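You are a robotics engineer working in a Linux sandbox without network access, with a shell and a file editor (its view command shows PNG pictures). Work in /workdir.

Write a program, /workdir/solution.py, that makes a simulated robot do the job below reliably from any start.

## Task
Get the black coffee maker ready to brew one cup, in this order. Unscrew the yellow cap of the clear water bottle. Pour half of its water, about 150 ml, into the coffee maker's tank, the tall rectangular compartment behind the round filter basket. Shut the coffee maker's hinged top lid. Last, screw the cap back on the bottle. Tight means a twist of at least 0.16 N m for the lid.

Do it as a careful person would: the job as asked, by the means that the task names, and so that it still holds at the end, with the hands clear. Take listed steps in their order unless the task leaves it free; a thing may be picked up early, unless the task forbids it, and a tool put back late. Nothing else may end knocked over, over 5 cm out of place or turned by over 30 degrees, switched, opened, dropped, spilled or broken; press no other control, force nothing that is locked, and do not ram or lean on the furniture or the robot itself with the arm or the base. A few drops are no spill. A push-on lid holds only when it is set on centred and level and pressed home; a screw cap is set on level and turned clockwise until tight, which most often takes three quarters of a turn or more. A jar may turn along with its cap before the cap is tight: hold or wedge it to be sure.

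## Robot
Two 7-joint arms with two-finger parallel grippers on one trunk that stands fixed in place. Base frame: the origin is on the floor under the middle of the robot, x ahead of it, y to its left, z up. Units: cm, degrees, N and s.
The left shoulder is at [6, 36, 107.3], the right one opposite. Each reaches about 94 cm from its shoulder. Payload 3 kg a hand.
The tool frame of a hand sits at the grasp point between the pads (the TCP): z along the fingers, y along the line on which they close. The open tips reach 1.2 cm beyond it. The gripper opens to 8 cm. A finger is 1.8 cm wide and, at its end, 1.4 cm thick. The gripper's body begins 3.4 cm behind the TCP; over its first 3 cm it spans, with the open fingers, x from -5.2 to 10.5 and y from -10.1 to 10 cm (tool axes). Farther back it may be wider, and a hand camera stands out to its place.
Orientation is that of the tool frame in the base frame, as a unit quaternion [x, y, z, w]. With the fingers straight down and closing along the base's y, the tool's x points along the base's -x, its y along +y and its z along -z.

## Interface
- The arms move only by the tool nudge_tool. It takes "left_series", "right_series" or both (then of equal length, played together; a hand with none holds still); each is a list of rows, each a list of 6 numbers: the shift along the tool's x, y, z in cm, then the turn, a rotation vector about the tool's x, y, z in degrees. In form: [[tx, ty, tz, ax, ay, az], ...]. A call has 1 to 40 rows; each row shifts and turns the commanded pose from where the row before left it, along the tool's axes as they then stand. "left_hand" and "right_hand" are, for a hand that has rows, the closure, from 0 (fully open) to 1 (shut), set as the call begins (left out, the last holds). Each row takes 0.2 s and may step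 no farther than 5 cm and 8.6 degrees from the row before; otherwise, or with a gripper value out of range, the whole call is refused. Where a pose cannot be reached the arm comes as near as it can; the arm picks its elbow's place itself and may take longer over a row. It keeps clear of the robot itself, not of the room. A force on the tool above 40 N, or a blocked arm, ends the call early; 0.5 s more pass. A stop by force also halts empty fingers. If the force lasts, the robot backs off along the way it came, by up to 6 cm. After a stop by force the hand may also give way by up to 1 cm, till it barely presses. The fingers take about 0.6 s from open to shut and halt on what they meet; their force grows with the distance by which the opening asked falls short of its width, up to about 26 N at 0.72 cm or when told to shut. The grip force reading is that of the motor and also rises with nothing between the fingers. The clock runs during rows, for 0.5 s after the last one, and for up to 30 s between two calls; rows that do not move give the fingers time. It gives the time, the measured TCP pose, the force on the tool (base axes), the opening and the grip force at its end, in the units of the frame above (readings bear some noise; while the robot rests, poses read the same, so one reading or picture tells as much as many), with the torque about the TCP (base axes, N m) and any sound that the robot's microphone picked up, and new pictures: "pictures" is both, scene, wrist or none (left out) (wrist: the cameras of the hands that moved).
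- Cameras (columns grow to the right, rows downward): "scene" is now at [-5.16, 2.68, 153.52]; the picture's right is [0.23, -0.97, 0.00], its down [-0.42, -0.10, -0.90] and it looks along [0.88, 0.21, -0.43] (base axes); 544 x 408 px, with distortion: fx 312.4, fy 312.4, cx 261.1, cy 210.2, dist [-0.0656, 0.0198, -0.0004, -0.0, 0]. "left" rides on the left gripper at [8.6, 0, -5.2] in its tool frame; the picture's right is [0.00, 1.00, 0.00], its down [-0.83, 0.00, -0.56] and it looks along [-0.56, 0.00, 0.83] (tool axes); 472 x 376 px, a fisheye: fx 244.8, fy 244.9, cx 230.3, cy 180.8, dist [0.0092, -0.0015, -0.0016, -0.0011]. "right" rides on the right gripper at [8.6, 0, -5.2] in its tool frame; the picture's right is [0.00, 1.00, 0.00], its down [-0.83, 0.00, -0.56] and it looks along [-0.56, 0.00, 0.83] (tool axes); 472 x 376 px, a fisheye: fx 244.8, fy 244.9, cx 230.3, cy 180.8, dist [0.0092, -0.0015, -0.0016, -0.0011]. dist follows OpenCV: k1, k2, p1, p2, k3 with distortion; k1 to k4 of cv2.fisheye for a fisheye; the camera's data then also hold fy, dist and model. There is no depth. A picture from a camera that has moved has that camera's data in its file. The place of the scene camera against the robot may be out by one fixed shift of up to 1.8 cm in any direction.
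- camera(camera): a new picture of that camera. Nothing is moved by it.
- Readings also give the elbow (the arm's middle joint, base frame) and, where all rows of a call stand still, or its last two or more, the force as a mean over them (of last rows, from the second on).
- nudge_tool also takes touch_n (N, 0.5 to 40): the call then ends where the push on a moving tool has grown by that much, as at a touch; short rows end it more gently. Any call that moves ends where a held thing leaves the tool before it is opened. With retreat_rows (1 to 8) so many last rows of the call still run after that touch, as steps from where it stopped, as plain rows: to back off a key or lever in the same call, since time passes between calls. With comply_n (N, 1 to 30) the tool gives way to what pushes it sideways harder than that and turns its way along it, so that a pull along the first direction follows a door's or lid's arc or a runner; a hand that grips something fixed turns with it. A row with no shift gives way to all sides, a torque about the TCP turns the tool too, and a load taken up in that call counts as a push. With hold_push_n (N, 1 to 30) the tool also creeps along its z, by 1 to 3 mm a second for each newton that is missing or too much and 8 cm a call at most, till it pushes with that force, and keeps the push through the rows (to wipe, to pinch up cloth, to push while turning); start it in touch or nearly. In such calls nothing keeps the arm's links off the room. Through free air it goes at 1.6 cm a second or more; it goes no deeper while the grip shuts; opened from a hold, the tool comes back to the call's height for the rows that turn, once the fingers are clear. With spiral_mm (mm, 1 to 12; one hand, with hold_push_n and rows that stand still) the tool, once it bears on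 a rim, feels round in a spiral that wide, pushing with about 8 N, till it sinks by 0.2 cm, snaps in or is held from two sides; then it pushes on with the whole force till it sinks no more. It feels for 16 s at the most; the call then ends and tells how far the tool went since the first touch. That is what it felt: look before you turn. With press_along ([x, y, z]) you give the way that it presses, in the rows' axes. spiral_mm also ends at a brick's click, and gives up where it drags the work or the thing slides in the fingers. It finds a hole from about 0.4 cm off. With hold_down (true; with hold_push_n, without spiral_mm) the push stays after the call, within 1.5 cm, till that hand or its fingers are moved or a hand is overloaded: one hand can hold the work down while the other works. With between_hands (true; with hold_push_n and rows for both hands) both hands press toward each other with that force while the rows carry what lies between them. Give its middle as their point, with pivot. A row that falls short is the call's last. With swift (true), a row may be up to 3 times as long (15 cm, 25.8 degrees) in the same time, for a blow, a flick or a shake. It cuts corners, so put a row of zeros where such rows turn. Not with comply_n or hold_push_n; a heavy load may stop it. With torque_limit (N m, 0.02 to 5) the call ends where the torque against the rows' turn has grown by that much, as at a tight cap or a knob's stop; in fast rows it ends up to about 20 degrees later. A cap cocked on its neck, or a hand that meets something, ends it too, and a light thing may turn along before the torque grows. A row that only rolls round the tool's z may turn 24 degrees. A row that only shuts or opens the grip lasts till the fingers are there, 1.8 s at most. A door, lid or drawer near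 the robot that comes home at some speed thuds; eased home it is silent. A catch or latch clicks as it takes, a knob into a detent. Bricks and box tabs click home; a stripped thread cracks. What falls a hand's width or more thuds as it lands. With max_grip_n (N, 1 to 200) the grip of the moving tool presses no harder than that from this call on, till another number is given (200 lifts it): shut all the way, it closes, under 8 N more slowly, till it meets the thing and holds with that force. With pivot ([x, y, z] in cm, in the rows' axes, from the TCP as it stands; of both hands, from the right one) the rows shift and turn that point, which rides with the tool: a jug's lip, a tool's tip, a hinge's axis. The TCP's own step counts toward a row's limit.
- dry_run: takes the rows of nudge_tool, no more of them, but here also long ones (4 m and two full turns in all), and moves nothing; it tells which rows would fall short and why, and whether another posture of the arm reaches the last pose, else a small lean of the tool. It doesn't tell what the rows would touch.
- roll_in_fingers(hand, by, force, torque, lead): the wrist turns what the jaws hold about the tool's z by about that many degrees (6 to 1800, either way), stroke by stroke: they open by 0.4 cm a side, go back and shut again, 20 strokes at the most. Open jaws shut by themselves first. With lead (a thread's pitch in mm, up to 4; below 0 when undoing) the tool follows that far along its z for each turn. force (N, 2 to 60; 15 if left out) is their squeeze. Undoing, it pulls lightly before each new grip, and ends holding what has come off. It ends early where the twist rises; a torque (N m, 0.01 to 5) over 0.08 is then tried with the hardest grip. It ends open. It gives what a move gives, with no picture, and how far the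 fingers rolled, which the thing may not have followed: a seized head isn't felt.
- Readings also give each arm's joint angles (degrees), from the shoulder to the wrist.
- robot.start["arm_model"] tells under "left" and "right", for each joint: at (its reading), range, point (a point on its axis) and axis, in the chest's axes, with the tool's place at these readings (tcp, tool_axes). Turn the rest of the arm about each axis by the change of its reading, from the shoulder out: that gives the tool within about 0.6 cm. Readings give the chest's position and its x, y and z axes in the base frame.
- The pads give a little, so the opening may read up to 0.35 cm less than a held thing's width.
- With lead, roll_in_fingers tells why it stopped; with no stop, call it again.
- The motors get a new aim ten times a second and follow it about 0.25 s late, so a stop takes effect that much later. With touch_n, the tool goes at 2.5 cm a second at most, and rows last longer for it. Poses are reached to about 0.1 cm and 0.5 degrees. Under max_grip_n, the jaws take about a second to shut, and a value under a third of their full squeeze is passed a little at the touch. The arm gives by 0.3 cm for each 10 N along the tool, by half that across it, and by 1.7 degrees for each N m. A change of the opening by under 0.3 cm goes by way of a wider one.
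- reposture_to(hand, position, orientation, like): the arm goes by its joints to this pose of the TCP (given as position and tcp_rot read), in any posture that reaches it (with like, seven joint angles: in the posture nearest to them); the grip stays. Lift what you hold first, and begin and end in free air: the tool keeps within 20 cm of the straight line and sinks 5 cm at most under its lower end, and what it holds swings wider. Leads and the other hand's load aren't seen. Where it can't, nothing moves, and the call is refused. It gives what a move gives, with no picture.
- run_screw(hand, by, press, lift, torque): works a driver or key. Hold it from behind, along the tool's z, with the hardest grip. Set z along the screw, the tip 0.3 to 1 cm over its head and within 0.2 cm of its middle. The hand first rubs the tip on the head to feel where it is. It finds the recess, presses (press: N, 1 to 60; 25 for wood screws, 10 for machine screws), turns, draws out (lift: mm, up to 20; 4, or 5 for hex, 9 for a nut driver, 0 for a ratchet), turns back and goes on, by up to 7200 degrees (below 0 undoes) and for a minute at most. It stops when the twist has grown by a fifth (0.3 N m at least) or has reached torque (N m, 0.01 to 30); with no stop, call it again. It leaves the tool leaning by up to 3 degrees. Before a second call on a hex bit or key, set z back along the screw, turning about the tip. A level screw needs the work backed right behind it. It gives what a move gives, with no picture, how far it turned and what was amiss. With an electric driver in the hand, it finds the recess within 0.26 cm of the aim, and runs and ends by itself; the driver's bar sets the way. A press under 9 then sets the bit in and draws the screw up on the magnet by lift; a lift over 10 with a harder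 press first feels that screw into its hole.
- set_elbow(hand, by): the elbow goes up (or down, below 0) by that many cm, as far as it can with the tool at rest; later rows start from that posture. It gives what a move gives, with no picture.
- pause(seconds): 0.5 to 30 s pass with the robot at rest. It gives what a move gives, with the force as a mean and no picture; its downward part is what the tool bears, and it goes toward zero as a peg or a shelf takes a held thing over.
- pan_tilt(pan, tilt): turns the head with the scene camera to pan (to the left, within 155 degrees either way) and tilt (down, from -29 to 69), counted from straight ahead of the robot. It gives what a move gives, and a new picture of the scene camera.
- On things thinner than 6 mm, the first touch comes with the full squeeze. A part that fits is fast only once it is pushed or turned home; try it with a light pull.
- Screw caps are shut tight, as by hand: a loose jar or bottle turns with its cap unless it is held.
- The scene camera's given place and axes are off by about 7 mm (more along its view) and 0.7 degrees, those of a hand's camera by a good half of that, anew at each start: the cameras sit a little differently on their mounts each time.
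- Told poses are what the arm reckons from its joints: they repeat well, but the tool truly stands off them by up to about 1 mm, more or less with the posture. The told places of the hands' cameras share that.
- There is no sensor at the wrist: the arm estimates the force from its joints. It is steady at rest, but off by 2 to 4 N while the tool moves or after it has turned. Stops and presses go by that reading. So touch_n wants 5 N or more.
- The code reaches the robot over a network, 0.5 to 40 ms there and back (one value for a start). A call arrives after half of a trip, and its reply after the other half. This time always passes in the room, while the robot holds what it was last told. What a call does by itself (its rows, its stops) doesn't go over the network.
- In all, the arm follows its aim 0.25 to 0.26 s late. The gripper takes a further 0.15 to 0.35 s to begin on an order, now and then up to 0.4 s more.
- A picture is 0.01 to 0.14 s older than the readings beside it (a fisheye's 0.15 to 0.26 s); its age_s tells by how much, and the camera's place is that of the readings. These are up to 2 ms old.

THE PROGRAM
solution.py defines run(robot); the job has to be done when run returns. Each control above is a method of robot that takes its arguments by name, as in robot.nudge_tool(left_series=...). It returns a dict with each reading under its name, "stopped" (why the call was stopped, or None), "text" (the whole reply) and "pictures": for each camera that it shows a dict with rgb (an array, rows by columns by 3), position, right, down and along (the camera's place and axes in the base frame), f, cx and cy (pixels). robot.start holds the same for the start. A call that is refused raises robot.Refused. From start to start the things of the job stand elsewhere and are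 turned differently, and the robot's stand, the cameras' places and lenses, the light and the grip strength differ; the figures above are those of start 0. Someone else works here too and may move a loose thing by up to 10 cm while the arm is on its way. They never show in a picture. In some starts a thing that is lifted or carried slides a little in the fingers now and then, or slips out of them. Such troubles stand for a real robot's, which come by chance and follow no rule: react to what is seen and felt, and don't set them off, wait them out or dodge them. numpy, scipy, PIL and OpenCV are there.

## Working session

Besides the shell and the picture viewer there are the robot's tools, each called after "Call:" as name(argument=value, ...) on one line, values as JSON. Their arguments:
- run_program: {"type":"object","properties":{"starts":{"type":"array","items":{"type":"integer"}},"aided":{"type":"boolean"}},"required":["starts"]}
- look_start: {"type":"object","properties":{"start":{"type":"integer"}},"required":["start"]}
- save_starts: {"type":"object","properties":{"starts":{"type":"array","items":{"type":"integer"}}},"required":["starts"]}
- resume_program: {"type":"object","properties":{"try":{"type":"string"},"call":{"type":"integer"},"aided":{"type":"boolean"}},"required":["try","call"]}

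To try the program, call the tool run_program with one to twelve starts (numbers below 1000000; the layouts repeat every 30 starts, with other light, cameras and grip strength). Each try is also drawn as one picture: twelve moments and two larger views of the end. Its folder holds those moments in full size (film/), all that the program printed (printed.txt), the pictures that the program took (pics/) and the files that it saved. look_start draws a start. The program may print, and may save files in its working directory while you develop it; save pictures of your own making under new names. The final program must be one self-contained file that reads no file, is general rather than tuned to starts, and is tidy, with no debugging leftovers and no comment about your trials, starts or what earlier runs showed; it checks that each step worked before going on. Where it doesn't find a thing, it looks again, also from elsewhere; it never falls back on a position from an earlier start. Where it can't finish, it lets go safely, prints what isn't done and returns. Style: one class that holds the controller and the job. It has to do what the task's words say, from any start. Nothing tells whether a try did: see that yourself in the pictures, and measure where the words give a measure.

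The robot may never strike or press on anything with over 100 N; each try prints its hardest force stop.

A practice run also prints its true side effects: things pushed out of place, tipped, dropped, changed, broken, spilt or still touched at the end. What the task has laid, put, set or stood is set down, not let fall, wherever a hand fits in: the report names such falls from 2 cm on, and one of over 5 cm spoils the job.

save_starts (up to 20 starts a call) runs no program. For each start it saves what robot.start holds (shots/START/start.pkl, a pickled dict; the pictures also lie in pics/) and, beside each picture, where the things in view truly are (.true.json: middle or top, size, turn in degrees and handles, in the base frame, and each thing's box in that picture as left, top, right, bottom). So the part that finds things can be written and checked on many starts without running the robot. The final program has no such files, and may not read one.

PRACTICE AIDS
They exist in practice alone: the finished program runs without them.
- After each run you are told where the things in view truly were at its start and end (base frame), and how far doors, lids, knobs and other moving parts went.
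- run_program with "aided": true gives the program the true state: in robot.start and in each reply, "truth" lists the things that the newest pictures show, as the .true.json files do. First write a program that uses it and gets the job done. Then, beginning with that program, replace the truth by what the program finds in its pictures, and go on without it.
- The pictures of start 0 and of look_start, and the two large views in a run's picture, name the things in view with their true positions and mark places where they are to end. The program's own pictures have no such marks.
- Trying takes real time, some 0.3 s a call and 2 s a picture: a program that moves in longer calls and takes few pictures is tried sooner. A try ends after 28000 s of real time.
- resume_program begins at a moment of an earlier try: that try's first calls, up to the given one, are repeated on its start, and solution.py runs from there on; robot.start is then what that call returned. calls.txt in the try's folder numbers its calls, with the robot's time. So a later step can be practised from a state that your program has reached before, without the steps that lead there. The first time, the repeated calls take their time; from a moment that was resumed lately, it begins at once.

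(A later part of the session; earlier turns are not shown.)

Call:
run_program(starts=[105,135,92,93,98,103,97,104,95,94], aided=true)

```text
start 105: the program ran to its end; ended at 303 s after 107 calls; force stops 0; side effects: water bottle is still touched; picture: runs/013_start105/film.png
truly, at the start (base frame, cm): water bottle middle [84.0, -27.7, 102.0], turned 131.0 degrees; coffee maker middle [75.9, 7.0, 106.6], turned -90.0 degrees; coffee maker lid middle [76.1, 16.7, 130.0], turned to 100.0 degrees (shut 0.0, open 100.0)
truly, at the end (base frame, cm): water bottle middle [63.0, -17.5, 102.3], turned 150.0 degrees; coffee maker middle [75.9, 7.0, 106.6], turned -90.0 degrees; coffee maker lid middle [76.1, 7.0, 122.7], turned to -0.0 degrees (shut 0.0, open 100.0); lid middle [61.7, -16.0, 112.5], turned 141.0 degrees; coffee pot middle [70.4, 5.0, 102.7], turned -125.0 degrees; coffee maker switch middle [62.8, 6.9, 93.6], turned to 0.0 degrees (shut 0.0, open 16.0); coffee maker cord middle [89.8, -3.8, 93.1]; coffee maker plug middle [96.0, -7.0, 93.5], turned -89.0 degrees
truly, parts that move: coffee maker lid turns from 0 (shut) to 100 (open) degrees: 100 at the start, -0 to 100 on the way, -0 at the end; coffee maker switch turns from 0 (shut) to 16 (open) degrees: 0 at the start, 0 to 0 on the way, 0 at the end
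MODE far
The water line shows about 144 ml poured.
DEV seat touched 0.83 height 0.31 caught False
Setback: the left hand fell short of its way
Setback: the left hand fell short of its way
Setback: the left hand fell short of its way
Setback: the left hand fell short of its way
Setback: the left hand fell short of its way
Setback: the left hand fell short of its way
Setback: the left hand fell short of its way
Not done: let go, put bottle back

start 135: the program ran to its end; ended at 253 s after 102 calls; force stops 0; side effects: water bottle is still touched; picture: runs/013_start135/film.png
truly, at the start (base frame, cm): water bottle middle [84.0, -27.7, 102.0], turned 131.0 degrees; coffee maker middle [75.9, 7.0, 106.6], turned -90.0 degrees; coffee maker lid middle [76.1, 16.7, 130.0], turned to 100.0 degrees (shut 0.0, open 100.0)
truly, at the end (base frame, cm): water bottle middle [62.1, -17.1, 102.3], turned 149.0 degrees; coffee maker middle [75.9, 7.0, 106.6], turned -90.0 degrees; coffee maker lid middle [76.1, 7.0, 122.7], turned to -0.0 degrees (shut 0.0, open 100.0); lid middle [60.8, -16.1, 112.5], turned 131.0 degrees; coffee pot middle [70.4, 4.9, 102.7], turned -125.0 degrees; coffee maker switch middle [62.8, 6.9, 93.6], turned to 0.0 degrees (shut 0.0, open 16.0); coffee maker cord middle [89.8, -3.8, 93.1]; coffee maker plug middle [96.0, -7.1, 93.5], turned -89.0 degrees
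truly, parts that move: coffee maker lid turns from 0 (shut) to 100 (open) degrees: 100 at the start, -0 to 100 on the way, -0 at the end; coffee maker switch turns from 0 (shut) to 16 (open) degrees: 0 at the start, 0 to 0 on the way, 0 at the end
MODE far
The water line shows about 150 ml poured.
DEV seat touched 0.37 height 0.37 caught False
Setback: the left hand fell short of its way
Setback: the left hand fell short of its way
Setback: the left hand fell short of its way
Setback: the left hand fell short of its way
Setback: the left hand fell short of its way
Setback: the left hand fell short of its way
Setback: the left hand fell short of its way
Not done: let go, put bottle back

start 92: the program ran to its end; ended at 308 s after 121 calls; force stops 0; side effects: water bottle is still touched; picture: runs/013_start92/film.png
truly, at the start (base frame, cm): water bottle middle [85.2, -24.8, 102.0], turned 81.0 degrees; coffee maker middle [70.9, 2.0, 106.6], turned -90.0 degrees; coffee maker lid middle [71.1, 11.7, 130.0], turned to 100.0 degrees (shut 0.0, open 100.0)
truly, at the end (base frame, cm): water bottle middle [56.8, -17.4, 102.3], turned 98.0 degrees; coffee maker middle [70.9, 2.0, 106.6], turned -90.0 degrees; coffee maker lid middle [71.1, 2.0, 122.7], turned to -0.0 degrees (shut 0.0, open 100.0); lid middle [55.6, -16.1, 112.5], turned 87.0 degrees; coffee pot middle [65.4, 0.0, 102.7], turned -125.0 degrees; coffee maker switch middle [57.8, 1.9, 93.6], turned to 0.0 degrees (shut 0.0, open 16.0); coffee maker cord middle [84.8, -8.8, 93.1]; coffee maker plug middle [91.0, -12.0, 93.5], turned -89.0 degrees
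truly, parts that move: coffee maker lid turns from 0 (shut) to 100 (open) degrees: 100 at the start, -0 to 100 on the way, -0 at the end; coffee maker switch turns from 0 (shut) to 16 (open) degrees: 0 at the start, 0 to 0 on the way, 0 at the end
MODE cap1
FAULT
Setback: the left hand fell short of its way
The water line shows about 156 ml poured.
DEV seat touched 0.30 height 0.30 caught False
Setback: the left hand fell short of its way
Setback: the left hand fell short of its way
Setback: the left hand fell short of its way
Setback: the left hand fell short of its way
Setback: the left hand fell short of its way
Setback: the left hand fell short of its way
Not done: let go, put bottle back

start 93: the program ran to its end; ended at 232 s after 91 calls; force stops 0; side effects: water bottle is still touched; picture: runs/013_start93/film.png
truly, at the start (base frame, cm): water bottle middle [83.7, -26.8, 102.0], turned 71.0 degrees; coffee maker middle [70.9, 7.0, 106.6], turned -90.0 degrees; coffee maker lid middle [71.1, 16.7, 130.0], turned to 100.0 degrees (shut 0.0, open 100.0)
truly, at the end (base frame, cm): water bottle middle [56.9, -12.4, 102.3], turned 84.0 degrees; coffee maker middle [70.9, 7.0, 106.6], turned -90.0 degrees; coffee maker lid middle [71.1, 7.0, 122.7], turned to -0.0 degrees (shut 0.0, open 100.0); lid middle [55.5, -11.3, 112.5], turned 120.0 degrees; coffee pot middle [65.4, 4.9, 102.7], turned -125.0 degrees; coffee maker switch middle [57.8, 6.9, 93.6], turned to 0.0 degrees (shut 0.0, open 16.0); coffee maker cord middle [84.8, -3.8, 93.1]; coffee maker plug middle [91.0, -7.1, 93.5], turned -89.0 degrees
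truly, parts that move: coffee maker lid turns from 0 (shut) to 100 (open) degrees: 100 at the start, -0 to 100 on the way, -0 at the end; coffee maker switch turns from 0 (shut) to 16 (open) degrees: 0 at the start, 0 to 0 on the way, 0 at the end
MODE cap2
FAULT
The water line shows about 150 ml poured.
DEV seat touched 0.25 height 0.25 caught False
Setback: the left hand fell short of its way
Setback: the left hand fell short of its way
Setback: the left hand fell short of its way
Setback: the left hand fell short of its way
Setback: the left hand fell short of its way
Setback: the left hand fell short of its way
Setback: the left hand fell short of its way
Not done: let go, put bottle back

start 98: the program ran to its end; ended at 332 s after 135 calls; force stops 0; side effects: water bottle is still touched; picture: runs/013_start98/film.png
truly, at the start (base frame, cm): water bottle middle [60.8, -21.9, 102.0], turned 44.0 degrees; coffee maker middle [70.9, 7.0, 106.6], turned -90.0 degrees; coffee maker lid middle [71.1, 16.7, 130.0], turned to 100.0 degrees (shut 0.0, open 100.0)
truly, at the end (base frame, cm): water bottle middle [56.9, -12.7, 102.3], turned 60.0 degrees; coffee maker middle [70.9, 7.0, 106.6], turned -90.0 degrees; coffee maker lid middle [71.1, 7.0, 122.7], turned to -0.0 degrees (shut 0.0, open 100.0); lid middle [55.7, -11.5, 112.5], turned 53.0 degrees; coffee pot middle [65.4, 4.9, 102.7], turned -125.0 degrees; coffee maker switch middle [57.8, 6.9, 93.6], turned to 0.0 degrees (shut 0.0, open 16.0); coffee maker cord middle [84.8, -3.8, 93.1]; coffee maker plug middle [91.0, -7.1, 93.5], turned -89.0 degrees
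truly, parts that move: coffee maker lid turns from 0 (shut) to 100 (open) degrees: 100 at the start, -0 to 100 on the way, -0 at the end; coffee maker switch turns from 0 (shut) to 16 (open) degrees: 0 at the start, 0 to 0 on the way, 0 at the end
MODE dropb
FAULT
Setback: left the tool
The water line shows about 157 ml poured.
DEV seat touched 0.32 height 0.32 caught False
Setback: the left hand fell short of its way
Setback: the left hand fell short of its way
Setback: the left hand fell short of its way
Setback: the left hand fell short of its way
Setback: the left hand fell short of its way
Setback: the left hand fell short of its way
Not done: let go, put bottle back

start 103: the program ran to its end; ended at 275 s after 113 calls; force stops 0; side effects: water bottle is still touched; picture: runs/013_start103/film.png
truly, at the start (base frame, cm): water bottle middle [80.5, -13.7, 102.0], turned -68.0 degrees; coffee maker middle [70.9, 7.0, 106.6], turned -90.0 degrees; coffee maker lid middle [71.1, 16.7, 130.0], turned to 100.0 degrees (shut 0.0, open 100.0)
truly, at the end (base frame, cm): water bottle middle [56.7, -12.1, 102.3], turned -62.0 degrees; coffee maker middle [70.9, 7.0, 106.6], turned -90.0 degrees; coffee maker lid middle [71.1, 7.0, 122.7], turned to -0.0 degrees (shut 0.0, open 100.0); lid middle [55.4, -11.1, 112.5], turned -70.0 degrees; coffee pot middle [65.4, 5.0, 102.7], turned -125.0 degrees; coffee maker switch middle [57.8, 6.9, 93.6], turned to 0.0 degrees (shut 0.0, open 16.0); coffee maker cord middle [84.8, -3.8, 93.1]; coffee maker plug middle [91.0, -7.0, 93.5], turned -89.0 degrees
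truly, parts that move: coffee maker lid turns from 0 (shut) to 100 (open) degrees: 100 at the start, -0 to 100 on the way, -0 at the end; coffee maker switch turns from 0 (shut) to 16 (open) degrees: 0 at the start, 0 to 0 on the way, 0 at the end
MODE dropb_open
FAULT
Setback: left the tool
The water line shows about 153 ml poured.
DEV seat touched 0.39 height 0.39 caught False
Setback: the left hand fell short of its way
Setback: the left hand fell short of its way
Setback: the left hand fell short of its way
Setback: the left hand fell short of its way
Setback: the left hand fell short of its way
Setback: the left hand fell short of its way
Not done: let go, put bottle back

start 97: the program ran to its end; ended at 339 s after 137 calls; force stops 1, the hardest at 51 N; side effects: water bottle is still touched; picture: runs/013_start97/film.png
truly, at the start (base frame, cm): water bottle middle [76.1, -22.2, 102.0], turned -140.0 degrees; coffee maker middle [70.9, 7.0, 106.6], turned -90.0 degrees; coffee maker lid middle [71.1, 16.7, 130.0], turned to 100.0 degrees (shut 0.0, open 100.0)
truly, at the end (base frame, cm): water bottle middle [56.5, -12.3, 102.3], turned -121.0 degrees; coffee maker middle [70.9, 7.0, 106.6], turned -90.0 degrees; coffee maker lid middle [71.1, 7.0, 122.7], turned to -0.0 degrees (shut 0.0, open 100.0); lid middle [55.1, -11.1, 112.5], turned -132.0 degrees; coffee pot middle [65.4, 4.9, 102.7], turned -125.0 degrees; coffee maker switch middle [57.8, 6.9, 93.6], turned to 0.0 degrees (shut 0.0, open 16.0); coffee maker cord middle [84.8, -3.8, 93.1]; coffee maker plug middle [91.0, -7.1, 93.5], turned -89.0 degrees
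truly, parts that move: coffee maker lid turns from 0 (shut) to 100 (open) degrees: 100 at the start, -0 to 100 on the way, -0 at the end; coffee maker switch turns from 0 (shut) to 16 (open) degrees: 0 at the start, 0 to 0 on the way, 0 at the end
MODE neck
FAULT
Setback: stopped in row 4 (right hand): the force on the tool passed its limit at 51 N (the readings are from after the stop); the commanded pose is now the measured one
The water line shows about 156 ml poured.
DEV seat touched 0.95 height 0.34 caught True
Setback: the left hand fell short of its way
Setback: the left hand fell short of its way
Setback: the left hand fell short of its way
Setback: the left hand fell short of its way
Setback: the left hand fell short of its way
Setback: the left hand fell short of its way
Not done: let go, put bottle back

start 104: the program ran to its end; ended at 321 s after 118 calls; force stops 0; side effects: none; picture: runs/013_start104/film.png
truly, at the start (base frame, cm): water bottle middle [75.9, -9.1, 102.0], turned -84.0 degrees; coffee maker middle [65.9, 12.0, 106.6], turned -90.0 degrees; coffee maker lid middle [66.1, 21.7, 130.0], turned to 100.0 degrees (shut 0.0, open 100.0)
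truly, at the end (base frame, cm): water bottle middle [75.7, -9.0, 102.0], turned -89.0 degrees; coffee maker middle [65.9, 12.0, 106.6], turned -90.0 degrees; coffee maker lid middle [66.1, 12.0, 122.7], turned to -0.0 degrees (shut 0.0, open 100.0); lid middle [75.7, -9.0, 112.4], turned -89.0 degrees; coffee maker plug middle [86.0, -2.1, 93.5], turned -89.0 degrees; coffee maker cord middle [79.8, 1.2, 93.1]; coffee pot middle [60.4, 9.9, 102.7], turned -125.0 degrees
truly, parts that move: coffee maker lid turns from 0 (shut) to 100 (open) degrees: 100 at the start, -0 to 100 on the way, -0 at the end; coffee maker switch turns from 0 (shut) to 16 (open) degrees: 0 at the start, 0 to 0 on the way, 0 at the end
MODE none
The water line shows about 147 ml poured.
DEV seat touched 0.90 height 0.29 caught True

start 95: the program ran to its end; ended at 318 s after 125 calls; force stops 0; side effects: water bottle is still touched; picture: runs/013_start95/film.png
truly, at the start (base frame, cm): water bottle middle [58.1, -30.3, 102.0], turned 168.0 degrees; coffee maker middle [70.9, 2.0, 106.6], turned -90.0 degrees; coffee maker lid middle [71.1, 11.7, 130.0], turned to 100.0 degrees (shut 0.0, open 100.0); lid middle [58.1, -30.3, 112.4], turned 168.0 degrees
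truly, at the end (base frame, cm): water bottle middle [57.2, -16.2, 102.3], turned 179.0 degrees; coffee maker middle [70.8, 2.0, 106.6], turned -91.0 degrees; coffee maker lid middle [71.0, 2.0, 122.7], turned to -0.0 degrees (shut 0.0, open 100.0); lid middle [56.0, -14.8, 112.5], turned -177.0 degrees; coffee pot middle [65.3, 0.0, 102.7], turned -126.0 degrees; coffee maker switch middle [57.7, 2.1, 93.6], turned to 0.0 degrees (shut 0.0, open 16.0); coffee maker cord middle [84.7, -9.1, 93.1]; coffee maker plug middle [91.0, -12.0, 93.5], turned -87.0 degrees
truly, parts that move: coffee maker lid turns from 0 (shut) to 100 (open) degrees: 100 at the start, -0 to 100 on the way, -0 at the end; coffee maker switch turns from 0 (shut) to 16 (open) degrees: 0 at the start, 0 to 0 on the way, 0 at the end
MODE none
The water line shows about 149 ml poured.
DEV seat touched 0.34 height 0.34 caught False
Setback: the left hand fell short of its way
Setback: the left hand fell short of its way
Setback: the left hand fell short of its way
Setback: the left hand fell short of its way
Setback: the left hand fell short of its way
Setback: the left hand fell short of its way
Setback: the left hand fell short of its way
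Not done: let go, put bottle back

start 94: the program ran to its end; ended at 256 s after 91 calls; force stops 0; side effects: water bottle is still touched; picture: runs/013_start94/film.png
truly, at the start (base frame, cm): water bottle middle [55.1, -9.0, 102.0], turned -13.0 degrees; coffee maker middle [65.9, 12.0, 106.6], turned -90.0 degrees; coffee maker lid middle [66.1, 21.7, 130.0], turned to 100.0 degrees (shut 0.0, open 100.0); lid middle [55.1, -9.0, 112.4], turned -13.0 degrees
truly, at the end (base frame, cm): water bottle middle [51.7, -6.7, 102.3], turned -24.0 degrees; coffee maker middle [65.9, 12.0, 106.6], turned -90.0 degrees; coffee maker lid middle [66.1, 12.0, 122.7], turned to -0.0 degrees (shut 0.0, open 100.0); lid middle [50.3, -5.5, 112.5], turned 152.0 degrees; coffee pot middle [60.4, 10.0, 102.7], turned -125.0 degrees; coffee maker switch middle [52.8, 11.9, 93.6], turned to 0.0 degrees (shut 0.0, open 16.0); coffee maker cord middle [79.8, 1.2, 93.1]; coffee maker plug middle [86.0, -2.0, 93.5], turned -89.0 degrees
truly, parts that move: coffee maker lid turns from 0 (shut) to 100 (open) degrees: 100 at the start, -0 to 100 on the way, -0 at the end; coffee maker switch turns from 0 (shut) to 16 (open) degrees: 0 at the start, 0 to 0 on the way, 0 at the end
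MODE none
The water line shows about 152 ml poured.
DEV seat touched 1.02 height 0.38 caught True
Setback: the left hand fell short of its way
Setback: the left hand fell short of its way
Setback: the left hand fell short of its way
Setback: the left hand fell short of its way
Setback: the left hand fell short of its way
Setback: the left hand fell short of its way
Setback: the left hand fell short of its way
Not done: let go, put bottle back
```

```bash
cd /workdir; ls; ls runs | tail -30; cat dev/job.py
```

```text
dev
pics
runs
shots
solution.py
start0
011_start298441
011_start389648
011_start395072
011_start471040
011_start540365
011_start65685
011_start709264
011_start88873
012_start61
012_start62
012_start63
012_start66
012_start67
012_start68
012_start69
012_start72
012_start73
012_start74
012_start75
012_start77
013_start103
013_start104
013_start105
013_start135
013_start92
013_start93
013_start94
013_start95
013_start97
013_start98
"""Get the coffee maker ready: uncap the bottle, pour half into the tank, shut the lid, recap.

The right hand holds the bottle from the side, with its camera low, where it sees the label's
lower edge and the water line. The left hand works the cap and the lid. Units: cm, degrees, N.
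"""
import itertools

import cv2
import numpy as np
from scipy.ndimage import map_coordinates
from scipy.spatial.transform import Rotation

X, Y, Z = np.eye(3)


class CoffeeJob:
    LEFT_SHOULDER = np.array([6.0, 36.0, 107.3])
    RIGHT_SHOULDER = np.array([6.0, -36.0, 107.3])
    FINGERTIP = 1.3         # the TCP's height over a surface that the fingertips have touched

    # The bottle: heights above its foot.
    BOTTLE_RADIUS = 3.2
    FULL_LEVEL = 10.55
    HALF_LEVEL = 5.4
    LABEL_EDGE = 6.15
    GRIP_HEIGHT = 11.5
    MOUTH = 21.3
    CAP_TOP = 21.6
    # Yellow cylinders, as (height of the middle, length): the cap, the neck's ring, and both.
    CAP = (20.95, 1.3)
    RING = (19.83, 0.4)
    CAP_AND_RING = (20.55, 1.8)

    # The coffee maker's frame: origin on the counter under its middle, x to its back.
    HINGE = np.array([0.0, 7.9, 30.9])
    OVER_TANK = np.array([8.6, -4.0, 35.3])
    WORK_SPOT = np.array([-12.5, -20.5, 0.0])
    REST_SPOT = np.array([10.0, -33.0, 0.0])

    LEAN = 10.0             # of the bottle toward the left shoulder, to bring the cap within reach
    CAP_ROLL = -85          # of the left hand at the work spot, to clear the pot's handle
    CARRY_HEIGHT = 2.5
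    POUR_TILT = 91.2        # leaves about half of the water in the bottle
    LEVEL_PER_DEGREE = 0.75

    def __init__(self, robot):
        self.robot = robot
        self.reply = robot.start
        self.mount = {}         # each hand camera's offset from its given place, in tool axes
        self.machine = None     # x, y, z of the counter, yaw
        self.bottle = None      # the bottle's foot, where it was last seen or stood
        self.home = None        # the foot and the hand's yaw where the bottle was first taken
        self.hold = None        # how the bottle sits in the right hand
        self.edge = None        # where a standing bottle's label edge shows in the right camera
        self.capped = True
        self.poured = False

    # ------------------------------------------------------------------ geometry

    @staticmethod
    def unit(vector):
        return np.asarray(vector, float) / np.linalg.norm(vector)

    def turn(self, axis, degrees):
        return Rotation.from_rotvec(self.unit(axis) * np.radians(degrees)).as_matrix()

    def frame(self, z, x):
        """Axes with the given z, and x as near to the given one as can be."""
        z = self.unit(z)
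        x = self.unit(x - z * np.dot(x, z))
        return np.column_stack([x, np.cross(z, x), z])

    def pointing(self, yaw, pitch):
        """Tool axes with the fingers toward yaw and down by pitch, the camera beneath them."""
        return self.turn(Z, yaw) @ self.turn(Y, pitch) @ self.frame(X, -Z)

    def at(self, point):
        """A point of the coffee maker's frame, in the base frame."""
        return self.machine[:3] + self.turn(Z, self.machine[3]) @ point

    def from_machine(self, point):
        return (point - self.machine[:3]) @ self.turn(Z, self.machine[3])

    def toward_left(self, point, degrees):
        """The turn that leans an upright thing at point toward the left shoulder."""
        return self.turn(np.cross(Z, self.LEFT_SHOULDER - point), degrees)

    # ------------------------------------------------------------------ motion

    def call(self, control, **arguments):
        reply = getattr(self.robot, control)(**arguments)
        self.reply = {**self.reply, **reply}
        return reply["stopped"] or ""

    def pose(self, hand):
        return (np.array(self.reply[hand + "_position"]),
                Rotation.from_quat(self.reply[hand + "_tcp_rot"]).as_matrix())

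    def gap(self, hand):
        return self.reply[hand + "_finger_gap"]

    @staticmethod
    def row(start, end):
        turn = Rotation.from_matrix(start[1].T @ end[1]).as_rotvec()
        return np.r_[(end[0] - start[0]) @ start[1], np.degrees(turn)]

    def move(self, hand, poses, step=3.5, turn=6.5, grip=None, still=0, look=False, exact=True,
             **options):
        """Go through poses in straight lines. Tells whether a touch that was asked for came."""
        path = [self.pose(hand)]
        for end in poses:
            (position, axes), whole = path[-1], self.row(path[-1], end)
            count = max(np.linalg.norm(whole[:3]) / step, np.linalg.norm(whole[3:]) / turn, 1)
            path += [(position + part * (end[0] - position),
                      axes @ Rotation.from_rotvec(part * np.radians(whole[3:])).as_matrix())
                     for part in np.linspace(0, 1, int(np.ceil(count)) + 1)[1:]]
        path = path[1:] + path[-1:] * max(still, 2 * look)
        if grip is not None:
            options[hand + "_hand"] = grip
        while path:
            part, path = path[:40], path[40:]
            if look and not path:
                options["pictures"] = "wrist"
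            rows = [self.row(a, b).tolist() for a, b in zip([self.pose(hand)] + part, part)]
            stopped = self.call("nudge_tool", **{hand + "_series": rows}, **options)
            if stopped and "touch_n" in options:
                return True
            miss = self.row(self.pose(hand), part[-1])
            short = np.linalg.norm(miss[:3]) > 1.2 or np.linalg.norm(miss[3:]) > 2
            if stopped or exact and short:
                raise RuntimeError(stopped or f"the {hand} hand fell short of its way")
        return False

    def touch(self, hand, end, force=6, step=0.15):
        return self.move(hand, [end], step=step, still=2, touch_n=force)

    def set_grip(self, hand, closure):
        self.move(hand, [], grip=closure, still=6, look=True)

    def back_off(self, hand, distance, **options):
        position, axes = self.pose(hand)
        self.move(hand, [(position - distance * axes[:, 2], axes)], step=1.2, exact=False,
                  **options)

    # ------------------------------------------------------------------ vision

    def view(self, camera, fresh=False):
        """A camera's picture with its place, and a map for each colour that matters."""
        if fresh or camera not in self.reply["pictures"]:
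            self.call("camera", camera=camera)
        picture = self.reply["pictures"][camera]
        eye = np.array(picture["position"], float)
        if camera in self.mount:
            eye += self.pose(camera)[1] @ self.mount[camera]
        r, g, b = cv2.split(cv2.GaussianBlur(np.float32(picture["rgb"]), (0, 0), 0.7))
        yellow = (g - b - 0.7 * abs(r - g)) / (g + 30)
        warm = r - 0.5 * b
        return dict(picture, eye=eye,
                    axes=np.array([picture[name] for name in ("right", "down", "along")]),
                    yellow=np.clip((yellow - 0.15) / 0.25, 0, 1) * (r > 1.05 * g),
                    green=np.clip(((g - r) / (g + r + 20) + 0.02) / 0.12, 0, 1),
                    black=np.clip((0.6 - warm / np.median(warm)) / 0.3, 0, 1),
                    pale=np.log(b + 15))

    @staticmethod
    def project(view, points):
        """Rows and columns of points in a view."""
        x, y, z = np.moveaxis((points - view["eye"]) @ view["axes"].T, -1, 0)
        off, k = np.hypot(x, y) + 1e-9, view["dist"]
        if view["model"] == "fisheye":
            t, terms = np.minimum(np.arctan2(off, z), 1.5), [k[3], k[2], k[1], k[0], 1]
        else:
            t, terms = np.minimum(off / np.maximum(z, 1e-6), 2.0), [k[4], k[1], k[0], 1]
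        scale = t * np.polyval(terms, t * t) / off
        return view["cy"] + view["fy"] * scale * y, view["cx"] + view["f"] * scale * x

    def sample(self, view, colour, points):
        return map_coordinates(view[colour], self.project(view, points), order=1, cval=np.nan)

    def contrast(self, view, colour, inner, outer, shifts):
        """For each shift, how much more of a colour the inner points show than the outer."""
        inside, outside = (self.sample(view, colour, p + shifts[:, None]) for p in (inner, outer))
        return np.clip(np.nan_to_num(inside - outside), -1, 1).mean(axis=1)

    @staticmethod
    def search(score, guess, span, step, rounds=4):
        """The best of a grid over guess +- span, then a climb in ever finer steps."""
        best, span, top = np.array(guess, float), np.array(span, float), -np.inf
        while rounds:
            ticks = [step * np.arange(-n, n + 1) for n in np.ceil(span / step)]
            trials = best + np.array(list(itertools.product(*ticks)))
            scores = np.concatenate([score(trials[i:i + 1000])
                                     for i in range(0, len(trials), 1000)])
            if scores.max() <= top + 1e-4:
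                step, rounds = step / 2, rounds - 1
            best, top, span = trials[scores.argmax()], scores.max(), np.sign(span) * step
        return best, top

    def calibrate(self, hand):
        """Find how a hand's camera sits on its mount from the white flanks of the fingers."""
        view = self.view(hand)
        view["pale"] = cv2.GaussianBlur(view["pale"], (0, 0), 1.5)
        tcp, axes = self.pose(hand)
        # Edges of a flank, as (distance from the pad's face, tool z); white is on their right.
        edges = np.array([[(0.93, -0.45), (0.93, 0.85)], [(1.05, 0.98), (1.33, 0.98)],
                          [(1.45, 0.85), (1.45, -0.45)], [(1.66, -0.7), (2.6, -2.08)],
                          [(2.68, -2.3), (2.68, -2.9)]])

        def beside(margin):
            y, z = np.vstack([np.linspace(a, b, 7) + margin * self.unit([b[1] - a[1], a[0] - b[0]])
                              for a, b in edges]).T
            flank = np.column_stack([np.full(len(y), 0.9), y + self.gap(hand) / 2, z])
            return tcp + np.vstack([flank, flank * [1, -1, 1]]) @ axes.T

        inner, outer = beside(0.1), beside(-0.1)
        offset, score = self.search(
            lambda offsets: self.contrast(view, "pale", inner, outer, -offsets @ axes.T),
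            [0, 0, 0], [1.3, 1.2, 1.7], 0.12)
        if score > 0.35:
            self.mount[hand] = offset

    def calibrate_cameras(self):
        for hand in ("right", "left"):
            if hand not in self.mount:
                self.calibrate(hand)

    def fit_yellow(self, views, guess, axis, length, span):
        """The middle of a yellow cylinder near guess, and its score in the poorest view."""
        outlines = []
        for view in views:
            sight = view["eye"] - guess
            near, across, _ = self.frame(axis, sight).T
            graze = np.arccos(min(1.55 / (sight @ near), 1))
            angle = np.r_[np.linspace(-graze, graze, 14), np.linspace(graze, 2 * np.pi - graze, 14),
                          [-graze, graze] * 3]
            level = np.sign(sight @ axis) * np.r_[[-1] * 14, [1] * 14, np.repeat([-0.5, 0, 0.5], 2)]
            radial = np.outer(np.cos(angle), near) + np.outer(np.sin(angle), across)
            outlines.append([(1.55 + margin) * radial + np.outer(level * (length + margin) / 2, axis)
                             for margin in (-0.13, 0.13)])

        def scores(middles):
            return np.array([self.contrast(view, "yellow", *outline, middles)
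                             for view, outline in zip(views, outlines)])

        middle, _ = self.search(lambda middles: scores(middles).mean(axis=0), guess, span, 0.2)
        return middle, scores(middle[None]).min()

    def patch(self, view, colour, middles, radius, surround):
        """For each middle, how much more of a colour a round patch shows than its surround."""
        sight = middles - view["eye"]
        across = np.cross(sight, Z)
        across, up = (v / np.linalg.norm(v, axis=1)[:, None]
                      for v in (across, np.cross(across, sight)))
        angle = np.linspace(0, 2 * np.pi, 8, endpoint=False)[:, None, None]
        circle = np.cos(angle) * across + np.sin(angle) * up
        inner, outer = (np.nan_to_num(self.sample(view, colour, middles + size * circle))
                        for size in (radius, surround))
        return (inner - outer).mean(axis=0)

    def spot_bottle(self, view, guess, reach):
        """The foot of the standing bottle within reach of guess, or None."""
        if not self.capped:
            height, length = self.RING
            ring, score = self.fit_yellow([view], guess + height * Z, Z, length, [reach, reach, 0])
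            return ring - height * Z if score > 0.27 else None

        def likeness(feet):
            cap = self.patch(view, "yellow", feet + self.CAP_AND_RING[0] * Z, 1.0, 2.4)
            label = self.patch(view, "pale", feet + 9 * Z, 1.8, 5.5)
            return cap * np.clip(0.3 + 2 * label, 0, 1)

        foot, score = self.search(likeness, guess, [reach, reach, 0], 0.7, rounds=2)
        return foot if score > 0.5 else None

    def label_edge(self, view, foot, axis):
        """The height along the bottle at which the label's green lower edge shows, or None."""
        arc = foot + self.near_wall(view, foot, axis, 36)
        (height,), score = self.search(
            lambda heights: self.contrast(view, "green", arc + 0.06 * axis, arc - 0.06 * axis,
                                          heights * axis), [5.0], [3.5], 0.04, rounds=2)
        return height if score > 0.22 else None

    def near_wall(self, view, foot, axis, degrees):
        near, across, _ = self.frame(axis, view["eye"] - foot).T
        angle = np.radians(np.arange(-degrees, degrees + 1, 2))
        return self.BOTTLE_RADIUS * (np.outer(np.cos(angle), near) + np.outer(np.sin(angle), across))

    def water_level(self):
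        """The level of the tilted bottle's water, were it upright; None if the label hides it."""
        view = self.view("right")
        foot, axis = self.held_bottle()
        edge = self.label_edge(view, foot, axis)
        if edge is None:
            raise RuntimeError("the bottle's label is out of sight")
        wall = self.near_wall(view, foot, axis, 50)
        levels = np.arange(3.0, 8.0, 0.03)
        heights = levels[:, None] - wall[:, 2] / axis[2]
        line = foot + wall + heights[..., None] * axis
        below, above = (self.sample(view, "pale", line + side * axis) for side in (-0.07, 0.07))
        bare = (heights < edge - 0.25) & (self.sample(view, "green", line + 0.1 * axis) < 0.5)
        steps = np.clip(np.nan_to_num(below - above), -0.3, 0.3)
< truncated lines 339-649 >
...CAP_TOP + 5) * axis, self.cap_axes(axis, roll)
            self.move("left", [pose], look=True)
            views.append(self.view("left"))
        return views

    def fit_top(self, views, part):
        """Where the top of a tight cap is, the bottle's axis, and the score of that part's fit."""
        foot, axis = self.held_bottle()
        middle, score = self.fit_yellow(views, foot + part[0] * axis, axis, part[1], [2, 2, 1.4])
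        axis = self.unit(middle - foot - self.GRIP_HEIGHT * axis)
        return middle + (self.CAP_TOP - part[0]) * axis, axis, score

    def cap_depth(self):
        """How far the top of the cap in the left hand lies beyond the TCP; None if it has none."""
        if not 2.6 < self.gap("left") < 3.6:
            return None
        tcp, axes = self.pose("left")
        view = self.view("left")
        view.update(eye=(view["eye"] - tcp) @ axes, axes=view["axes"] @ axes)
        middle, _ = self.fit_yellow([view], 0.8 * Z, Z, self.CAP[1], [0, 0, 1.2])
        return middle[2] - self.CAP[1] / 2

    def loosen_left(self):
        """Open just clear of the cap, so that a pad cannot drag it along."""
        self.move("left", [], grip=0.45, still=5)

    def lay_cap(self):
        """Set the cap in the left hand down on the work spot."""
        self.left_to_work()
        self.rest_bottle()
        spot, axes = self.at(self.WORK_SPOT), self.cap_axes(Z, self.CAP_ROLL)
        self.move("left", [self.raised(spot, axes), (spot + 2.8 * Z, axes)])
        self.touch("left", (spot + 0.4 * Z, axes))
        self.loosen_left()
        self.back_off("left", 5)

    def spot_cap(self):
        """The middle of the loose cap on the counter, seen from one camera or another."""
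        for camera in ("left", "scene"):
            view = self.view(camera)
            middle, score = self.search(
                lambda middles: self.patch(view, "yellow", middles, 0.9, 2.6),
                self.at([2, -26, self.CAP[1] / 2]), [22, 24, 0], 0.6, rounds=2)
            if score > 0.5:
                return middle
        return None

    def find_cap(self):
        for look_from in (self.left_to_work, self.left_to_post):
            look_from()
            place = self.spot_cap()
            if place is not None:
                return place
        raise RuntimeError("the cap is not in sight")

    def clear_axes(self, middle):
        """Left tool axes over the loose cap that keep the gripper's body off all that is near."""
        outline = np.vstack([self.box(xs, half_width, [0])
                             for xs, half_width in (((-3, 3), 9), ((-3, 3), 5), ((-5, 10), 2))])
        posts = [(self.at([-4, 0, 0]), 8), (self.at([6, 0, 0]), 10), (self.at([-10, -9, 0]), 1.5),
                 (self.bottle, self.BOTTLE_RADIUS)]
        if self.hold:
            tcp, axes = self.pose("right")
            posts += [(tcp + axes @ point, 5) for point in ([0, -7, -7], [0, 7, -7], [0, 0, -16])]

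        def room(roll):
            points = middle + outline @ self.cap_axes(Z, roll).T
            return min(np.linalg.norm((points - post)[:, :2], axis=1).min() - radius
                       for post, radius in posts)

        for roll in sorted(range(-175, 40, 10), key=lambda roll: abs(roll - self.CAP_ROLL)):
            if room(roll) > 2:
                return self.cap_axes(Z, roll)
        raise RuntimeError("there is no room for the hand over the cap")

    def pick_cap(self):
        self.rest_bottle()
        length = self.CAP[1]
        for _ in range(4):
            middle = self.find_cap()
            axes = self.clear_axes(middle)
            if not self.left_at_work():
                self.left_to_work()
            self.move("left", [self.raised(middle, axes), (middle + 5 * Z, axes)],
                      grip=0, look=True)
            middle, score = self.fit_yellow([self.view("left")], middle, Z, length, [4, 4, 0])
            if score < 0.5:
                continue
            # Once the fingertips have felt the counter's height, one view tells the cap's place.
            self.move("left", [(middle + 3 * Z, axes), (middle + 1.5 * Z, axes)], step=1)
            self.touch("left", (middle - 0.6 * Z, axes))
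            counter = self.pose("left")[0][2] - self.FINGERTIP
            middle[2] = counter + length / 2
            middle, score = self.fit_yellow([self.view("left")], middle, Z, length, [2, 2, 0])
            if score > 0.5 and abs(counter - self.machine[2]) < 0.9:
                self.move("left", [(middle + (length / 2 + 0.05) * Z, axes)], still=1)
                self.move("left", [], grip=1, still=6)
                self.back_off("left", 1.5, look=True)
                depth = self.cap_depth()
                if depth is not None and depth < 0.45:
                    self.left_to_work()
                    return
                self.touch("left", (middle, axes))
                self.loosen_left()
            self.back_off("left", 5)
        raise RuntimeError("the cap could not be picked up")

    def seat_cap(self):
        """Set the held cap on the neck, and let go once it has sunk over the rim."""
        for aside in (0, 0.35, -0.35):
            top, axis, score = self.fit_top(self.look_at_top(0, self.CAP_ROLL), self.RING)
            depth = self.cap_depth()
            if depth is None:
                raise RuntimeError("the cap has left the fingers")
            if score < 0.2:
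                raise RuntimeError("the bottle's neck is not in sight")
            # Turning on from this roll keeps the hand's camera away from the coffee maker.
            axes = self.cap_axes(axis, self.CAP_ROLL)
            home = top + depth * axis + aside * axes[:, 0]
            self.move("left", [(home + 3 * axis, axes), (home + 1.9 * axis, axes)], step=1, still=2)
            self.move("left", [(home + 1.8 * axis, axes), (home - 0.3 * axis, axes)],
                      step=0.1, still=2, touch_n=6)
            touched = height = (self.pose("left")[0] - home) @ axis
            caught = height > 0.6 and "sank" in self.call(
                "nudge_tool", left_series=[[0.0] * 6] * 5, hold_push_n=6, spiral_mm=5)
            height = (self.pose("left")[0] - home) @ axis
            print(f"DEV seat touched {touched:.2f} height {height:.2f} caught {caught}")
            if height < 0.6 or caught and (height < 0.85 or touched - height > 0.4):
                self.loosen_left()
                self.back_off("left", -depth)
                return
            self.back_off("left", 3)
        raise RuntimeError("the cap would not sit on the neck")

    # ------------------------------------------------------------------ the steps of the job

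    def unscrew_cap(self):
        if not self.capped:
            return
        if self.machine is None:
            self.survey()
        self.brace_bottle()
        self.left_to_work()
        views = self.look_at_top(self.CAP_ROLL, 0)
        top, axis, score = self.fit_top(views, self.CAP_AND_RING)
        if score > 0.57:
            axes = self.cap_axes(axis, 0)
            self.move("left", [(top + 3 * axis, axes), (top, axes)], step=1, still=1)
            self.call("roll_in_fingers", hand="left", by=-900, force=25, torque=1.0, lead=-3)
            if self.gap("left") > 3.5:
                raise RuntimeError("the cap has not come off its thread")
            self.back_off("left", 4, grip=1, look=True)
            self.capped = False
            if self.cap_depth() is None:
                raise RuntimeError("the cap has left the fingers")
            self.lay_cap()
        elif self.fit_top(views, self.RING)[2] < 0.2:
            raise RuntimeError("the bottle's top is not in sight")
        self.capped = False

    def pour_pose(self, tilt):
        """The right hand's pose with the bottle tilted that far on its way over the tank."""
        toward = self.turn(Z, self.machine[3] + 100) @ X
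        tilting = self.turn(np.cross(Z, toward), tilt)
        mouth = (self.at(self.OVER_TANK) - np.interp(tilt, [0, 45, 73], [14, 8, 0]) * toward
                 + np.interp(tilt, [0, 45, 70, 90], [-3, 0, 0.8, -0.5]) * Z)
        yaw = self.machine[3] + np.interp(tilt, [0, 75], [55, 38])
        return self.holding(mouth - self.MOUTH * tilting @ Z, yaw, tilting)

    def pour_way(self, start, end, degrees):
        count = int(np.ceil(abs(end - start) / degrees))
        return [self.pour_pose(tilt) for tilt in np.linspace(start, end, count + 1)]

    def end_pour(self):
        """Right the bottle, and stand it on the rest spot."""
        tilt = np.degrees(np.arccos(min(self.held_bottle()[1][2], 1)))
        foot, yaw = self.at(self.REST_SPOT), self.machine[3] + 70
        self.move("right", self.pour_way(tilt, 0, 6) + [self.holding(foot + 9.5 * Z, yaw)],
                  step=2, look=True)
        self.stand_bottle(foot, yaw)

    def next_tilt(self):
        """The tilt that should leave half of the water, or None when that is what is left."""
        level = self.water_level() if self.poured else None
        if level is not None and level < self.HALF_LEVEL + 0.35:
            poured = 150 * (self.FULL_LEVEL - level) / (self.FULL_LEVEL - self.HALF_LEVEL)
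            print(f"The water line shows about {poured:.0f} ml poured.")
            return None
        last_tilt = self.hold["last_tilt"]
        if last_tilt is None:
            return self.POUR_TILT
        if last_tilt > self.POUR_TILT + 5:
            raise RuntimeError("the water line does not come down to the half mark")
        excess = 1.3 if level is None else level - self.HALF_LEVEL - 0.15
        return last_tilt + excess / self.LEVEL_PER_DEGREE

    def pour_half(self):
        """Tilt to the angle that leaves half, read the water line, and top up as needed."""
        self.left_to_post()
        self.machine_moved()
        for _ in range(6):
            self.rest_bottle()
            self.lift_bottle()
            try:
                self.move("right", self.pour_way(0, 30, 5), step=2, still=4, look=True)
                while True:
                    tilt = self.next_tilt()
                    if tilt is None:
                        return
                    if self.slip() > 0.5 or self.machine_moved():
                        break
                    self.move("right", self.pour_way(30, 79, 3), step=2, look=True)
                    slip = self.slip()
                    if slip > 0.5:
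                        break
                    # A bottle that has moved in the fingers may be tilted more than the hand.
                    tilt -= 8 * max(slip - self.hold["last_slip"] - 0.15, 0)
                    self.hold.update(last_tilt=tilt, last_slip=slip)
                    self.poured = True
                    way = self.pour_way(79, tilt, 0.45)
                    self.move("right", way + way[-1:] * 12 + self.pour_way(tilt, 30, 5),
                              step=2, still=6, look=True)
            finally:
                self.end_pour()
        raise RuntimeError("the bottle keeps sliding in the fingers")

    def lid_pose(self, angle, off=2.4):
        """The left hand's pose with its shut fingers on the back of the lid, open that far."""
        position = self.at(self.HINGE + self.turn(-X, angle) @ [-7, -11, off])
        axes = self.turn(Z, self.machine[3]) @ self.turn(-X, 0.85 * angle) @ self.pointing(0, 58)
        return position, axes

    def shut_lid(self):
        for force in (6, 9, 12):
            self.left_to_post()
            self.machine_moved()
            angle = self.lid_angle(self.view("left")) + 5
            front = self.at(-16 * X) - self.machine[:3]
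            position, axes = self.lid_pose(angle, 7)
            self.move("left", [(position + front, axes), (position, axes)], grip=1)
            try:
                self.move("left", [self.lid_pose(a) for a in range(max(angle, 10), 9, -5)], step=1.1)
                touched = self.touch("left", self.lid_pose(-6), force, step=0.09)
                pressed_home = touched and self.pose("left")[0][2] < self.lid_pose(0, 3.0)[0][2]
            finally:
                position, axes = self.pose("left")
                position = position - 6 * axes[:, 2]
                self.move("left", [(position, axes), (position + front, axes)])
            self.left_to_post()
            if pressed_home and self.lid_angle(self.view("left")) < 20:
                return
        raise RuntimeError("the lid does not stay shut")

    def screw_cap_on(self):
        if self.capped:
            self.unscrew_cap()      # it sits loose or crooked: begin afresh
        self.pick_cap()
        self.brace_bottle()
        self.seat_cap()
        self.capped = True
        stopped = self.call("roll_in_fingers", hand="left", by=900, force=25, torque=0.3, lead=3)
        self.set_grip("left", 0)
        self.back_off("left", 5, look=True)
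        if "torque asked for" not in stopped or self.reply["fingers rolled"] < 150:
            raise RuntimeError("the cap has not run down its thread and come tight")
        if self.fit_top([self.view("left")], self.CAP_AND_RING)[2] < 0.55:
            raise RuntimeError("the cap does not sit square on the bottle")

    def put_bottle_back(self):
        self.left_to_post()
        self.move_bottle(*self.home)
        self.leave_bottle()
        if self.spot_bottle(self.view("right"), self.bottle, 13) is None:
            raise RuntimeError("the bottle is not seen standing")

    def let_go(self):
        """Set down what the hands hold, and take them away from the things."""
        if self.machine is None:
            return
        if self.left_at_work():
            if self.capped or self.cap_depth() is None:
                self.set_grip("left", 0)
            self.back_off("left", 4)
            self.left_to_work()
        if self.hold and self.gap("right") > 1.5:
            self.stand_bottle(np.r_[self.held_bottle()[0][:2], self.machine[2]], self.hand_yaw())
        elif self.hold:
            self.bottle = np.r_[self.held_bottle()[0][:2], self.machine[2]]
            self.leave_bottle()
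            self.bottle = None
        if self.cap_depth() is not None:
            self.lay_cap()
        self.left_to_post()
        if self.hold:
            self.leave_bottle()

    def run(self):
        steps = [self.unscrew_cap, self.pour_half, self.shut_lid, self.screw_cap_on,
                 self.put_bottle_back]
        setbacks = 0
        while steps and setbacks < (7 if steps[0] == self.let_go else 5):
            try:
                steps[0]()
                steps.pop(0)
            except (RuntimeError, self.robot.Refused) as trouble:
                setbacks += 1
                print(f"Setback: {trouble}")
                if steps[0] != self.let_go:
                    steps.insert(0, self.let_go)
        if steps:
            print("Not done:", ", ".join(step.__name__.replace("_", " ") for step in steps))


def run(robot):
    CoffeeJob(robot).run()
```

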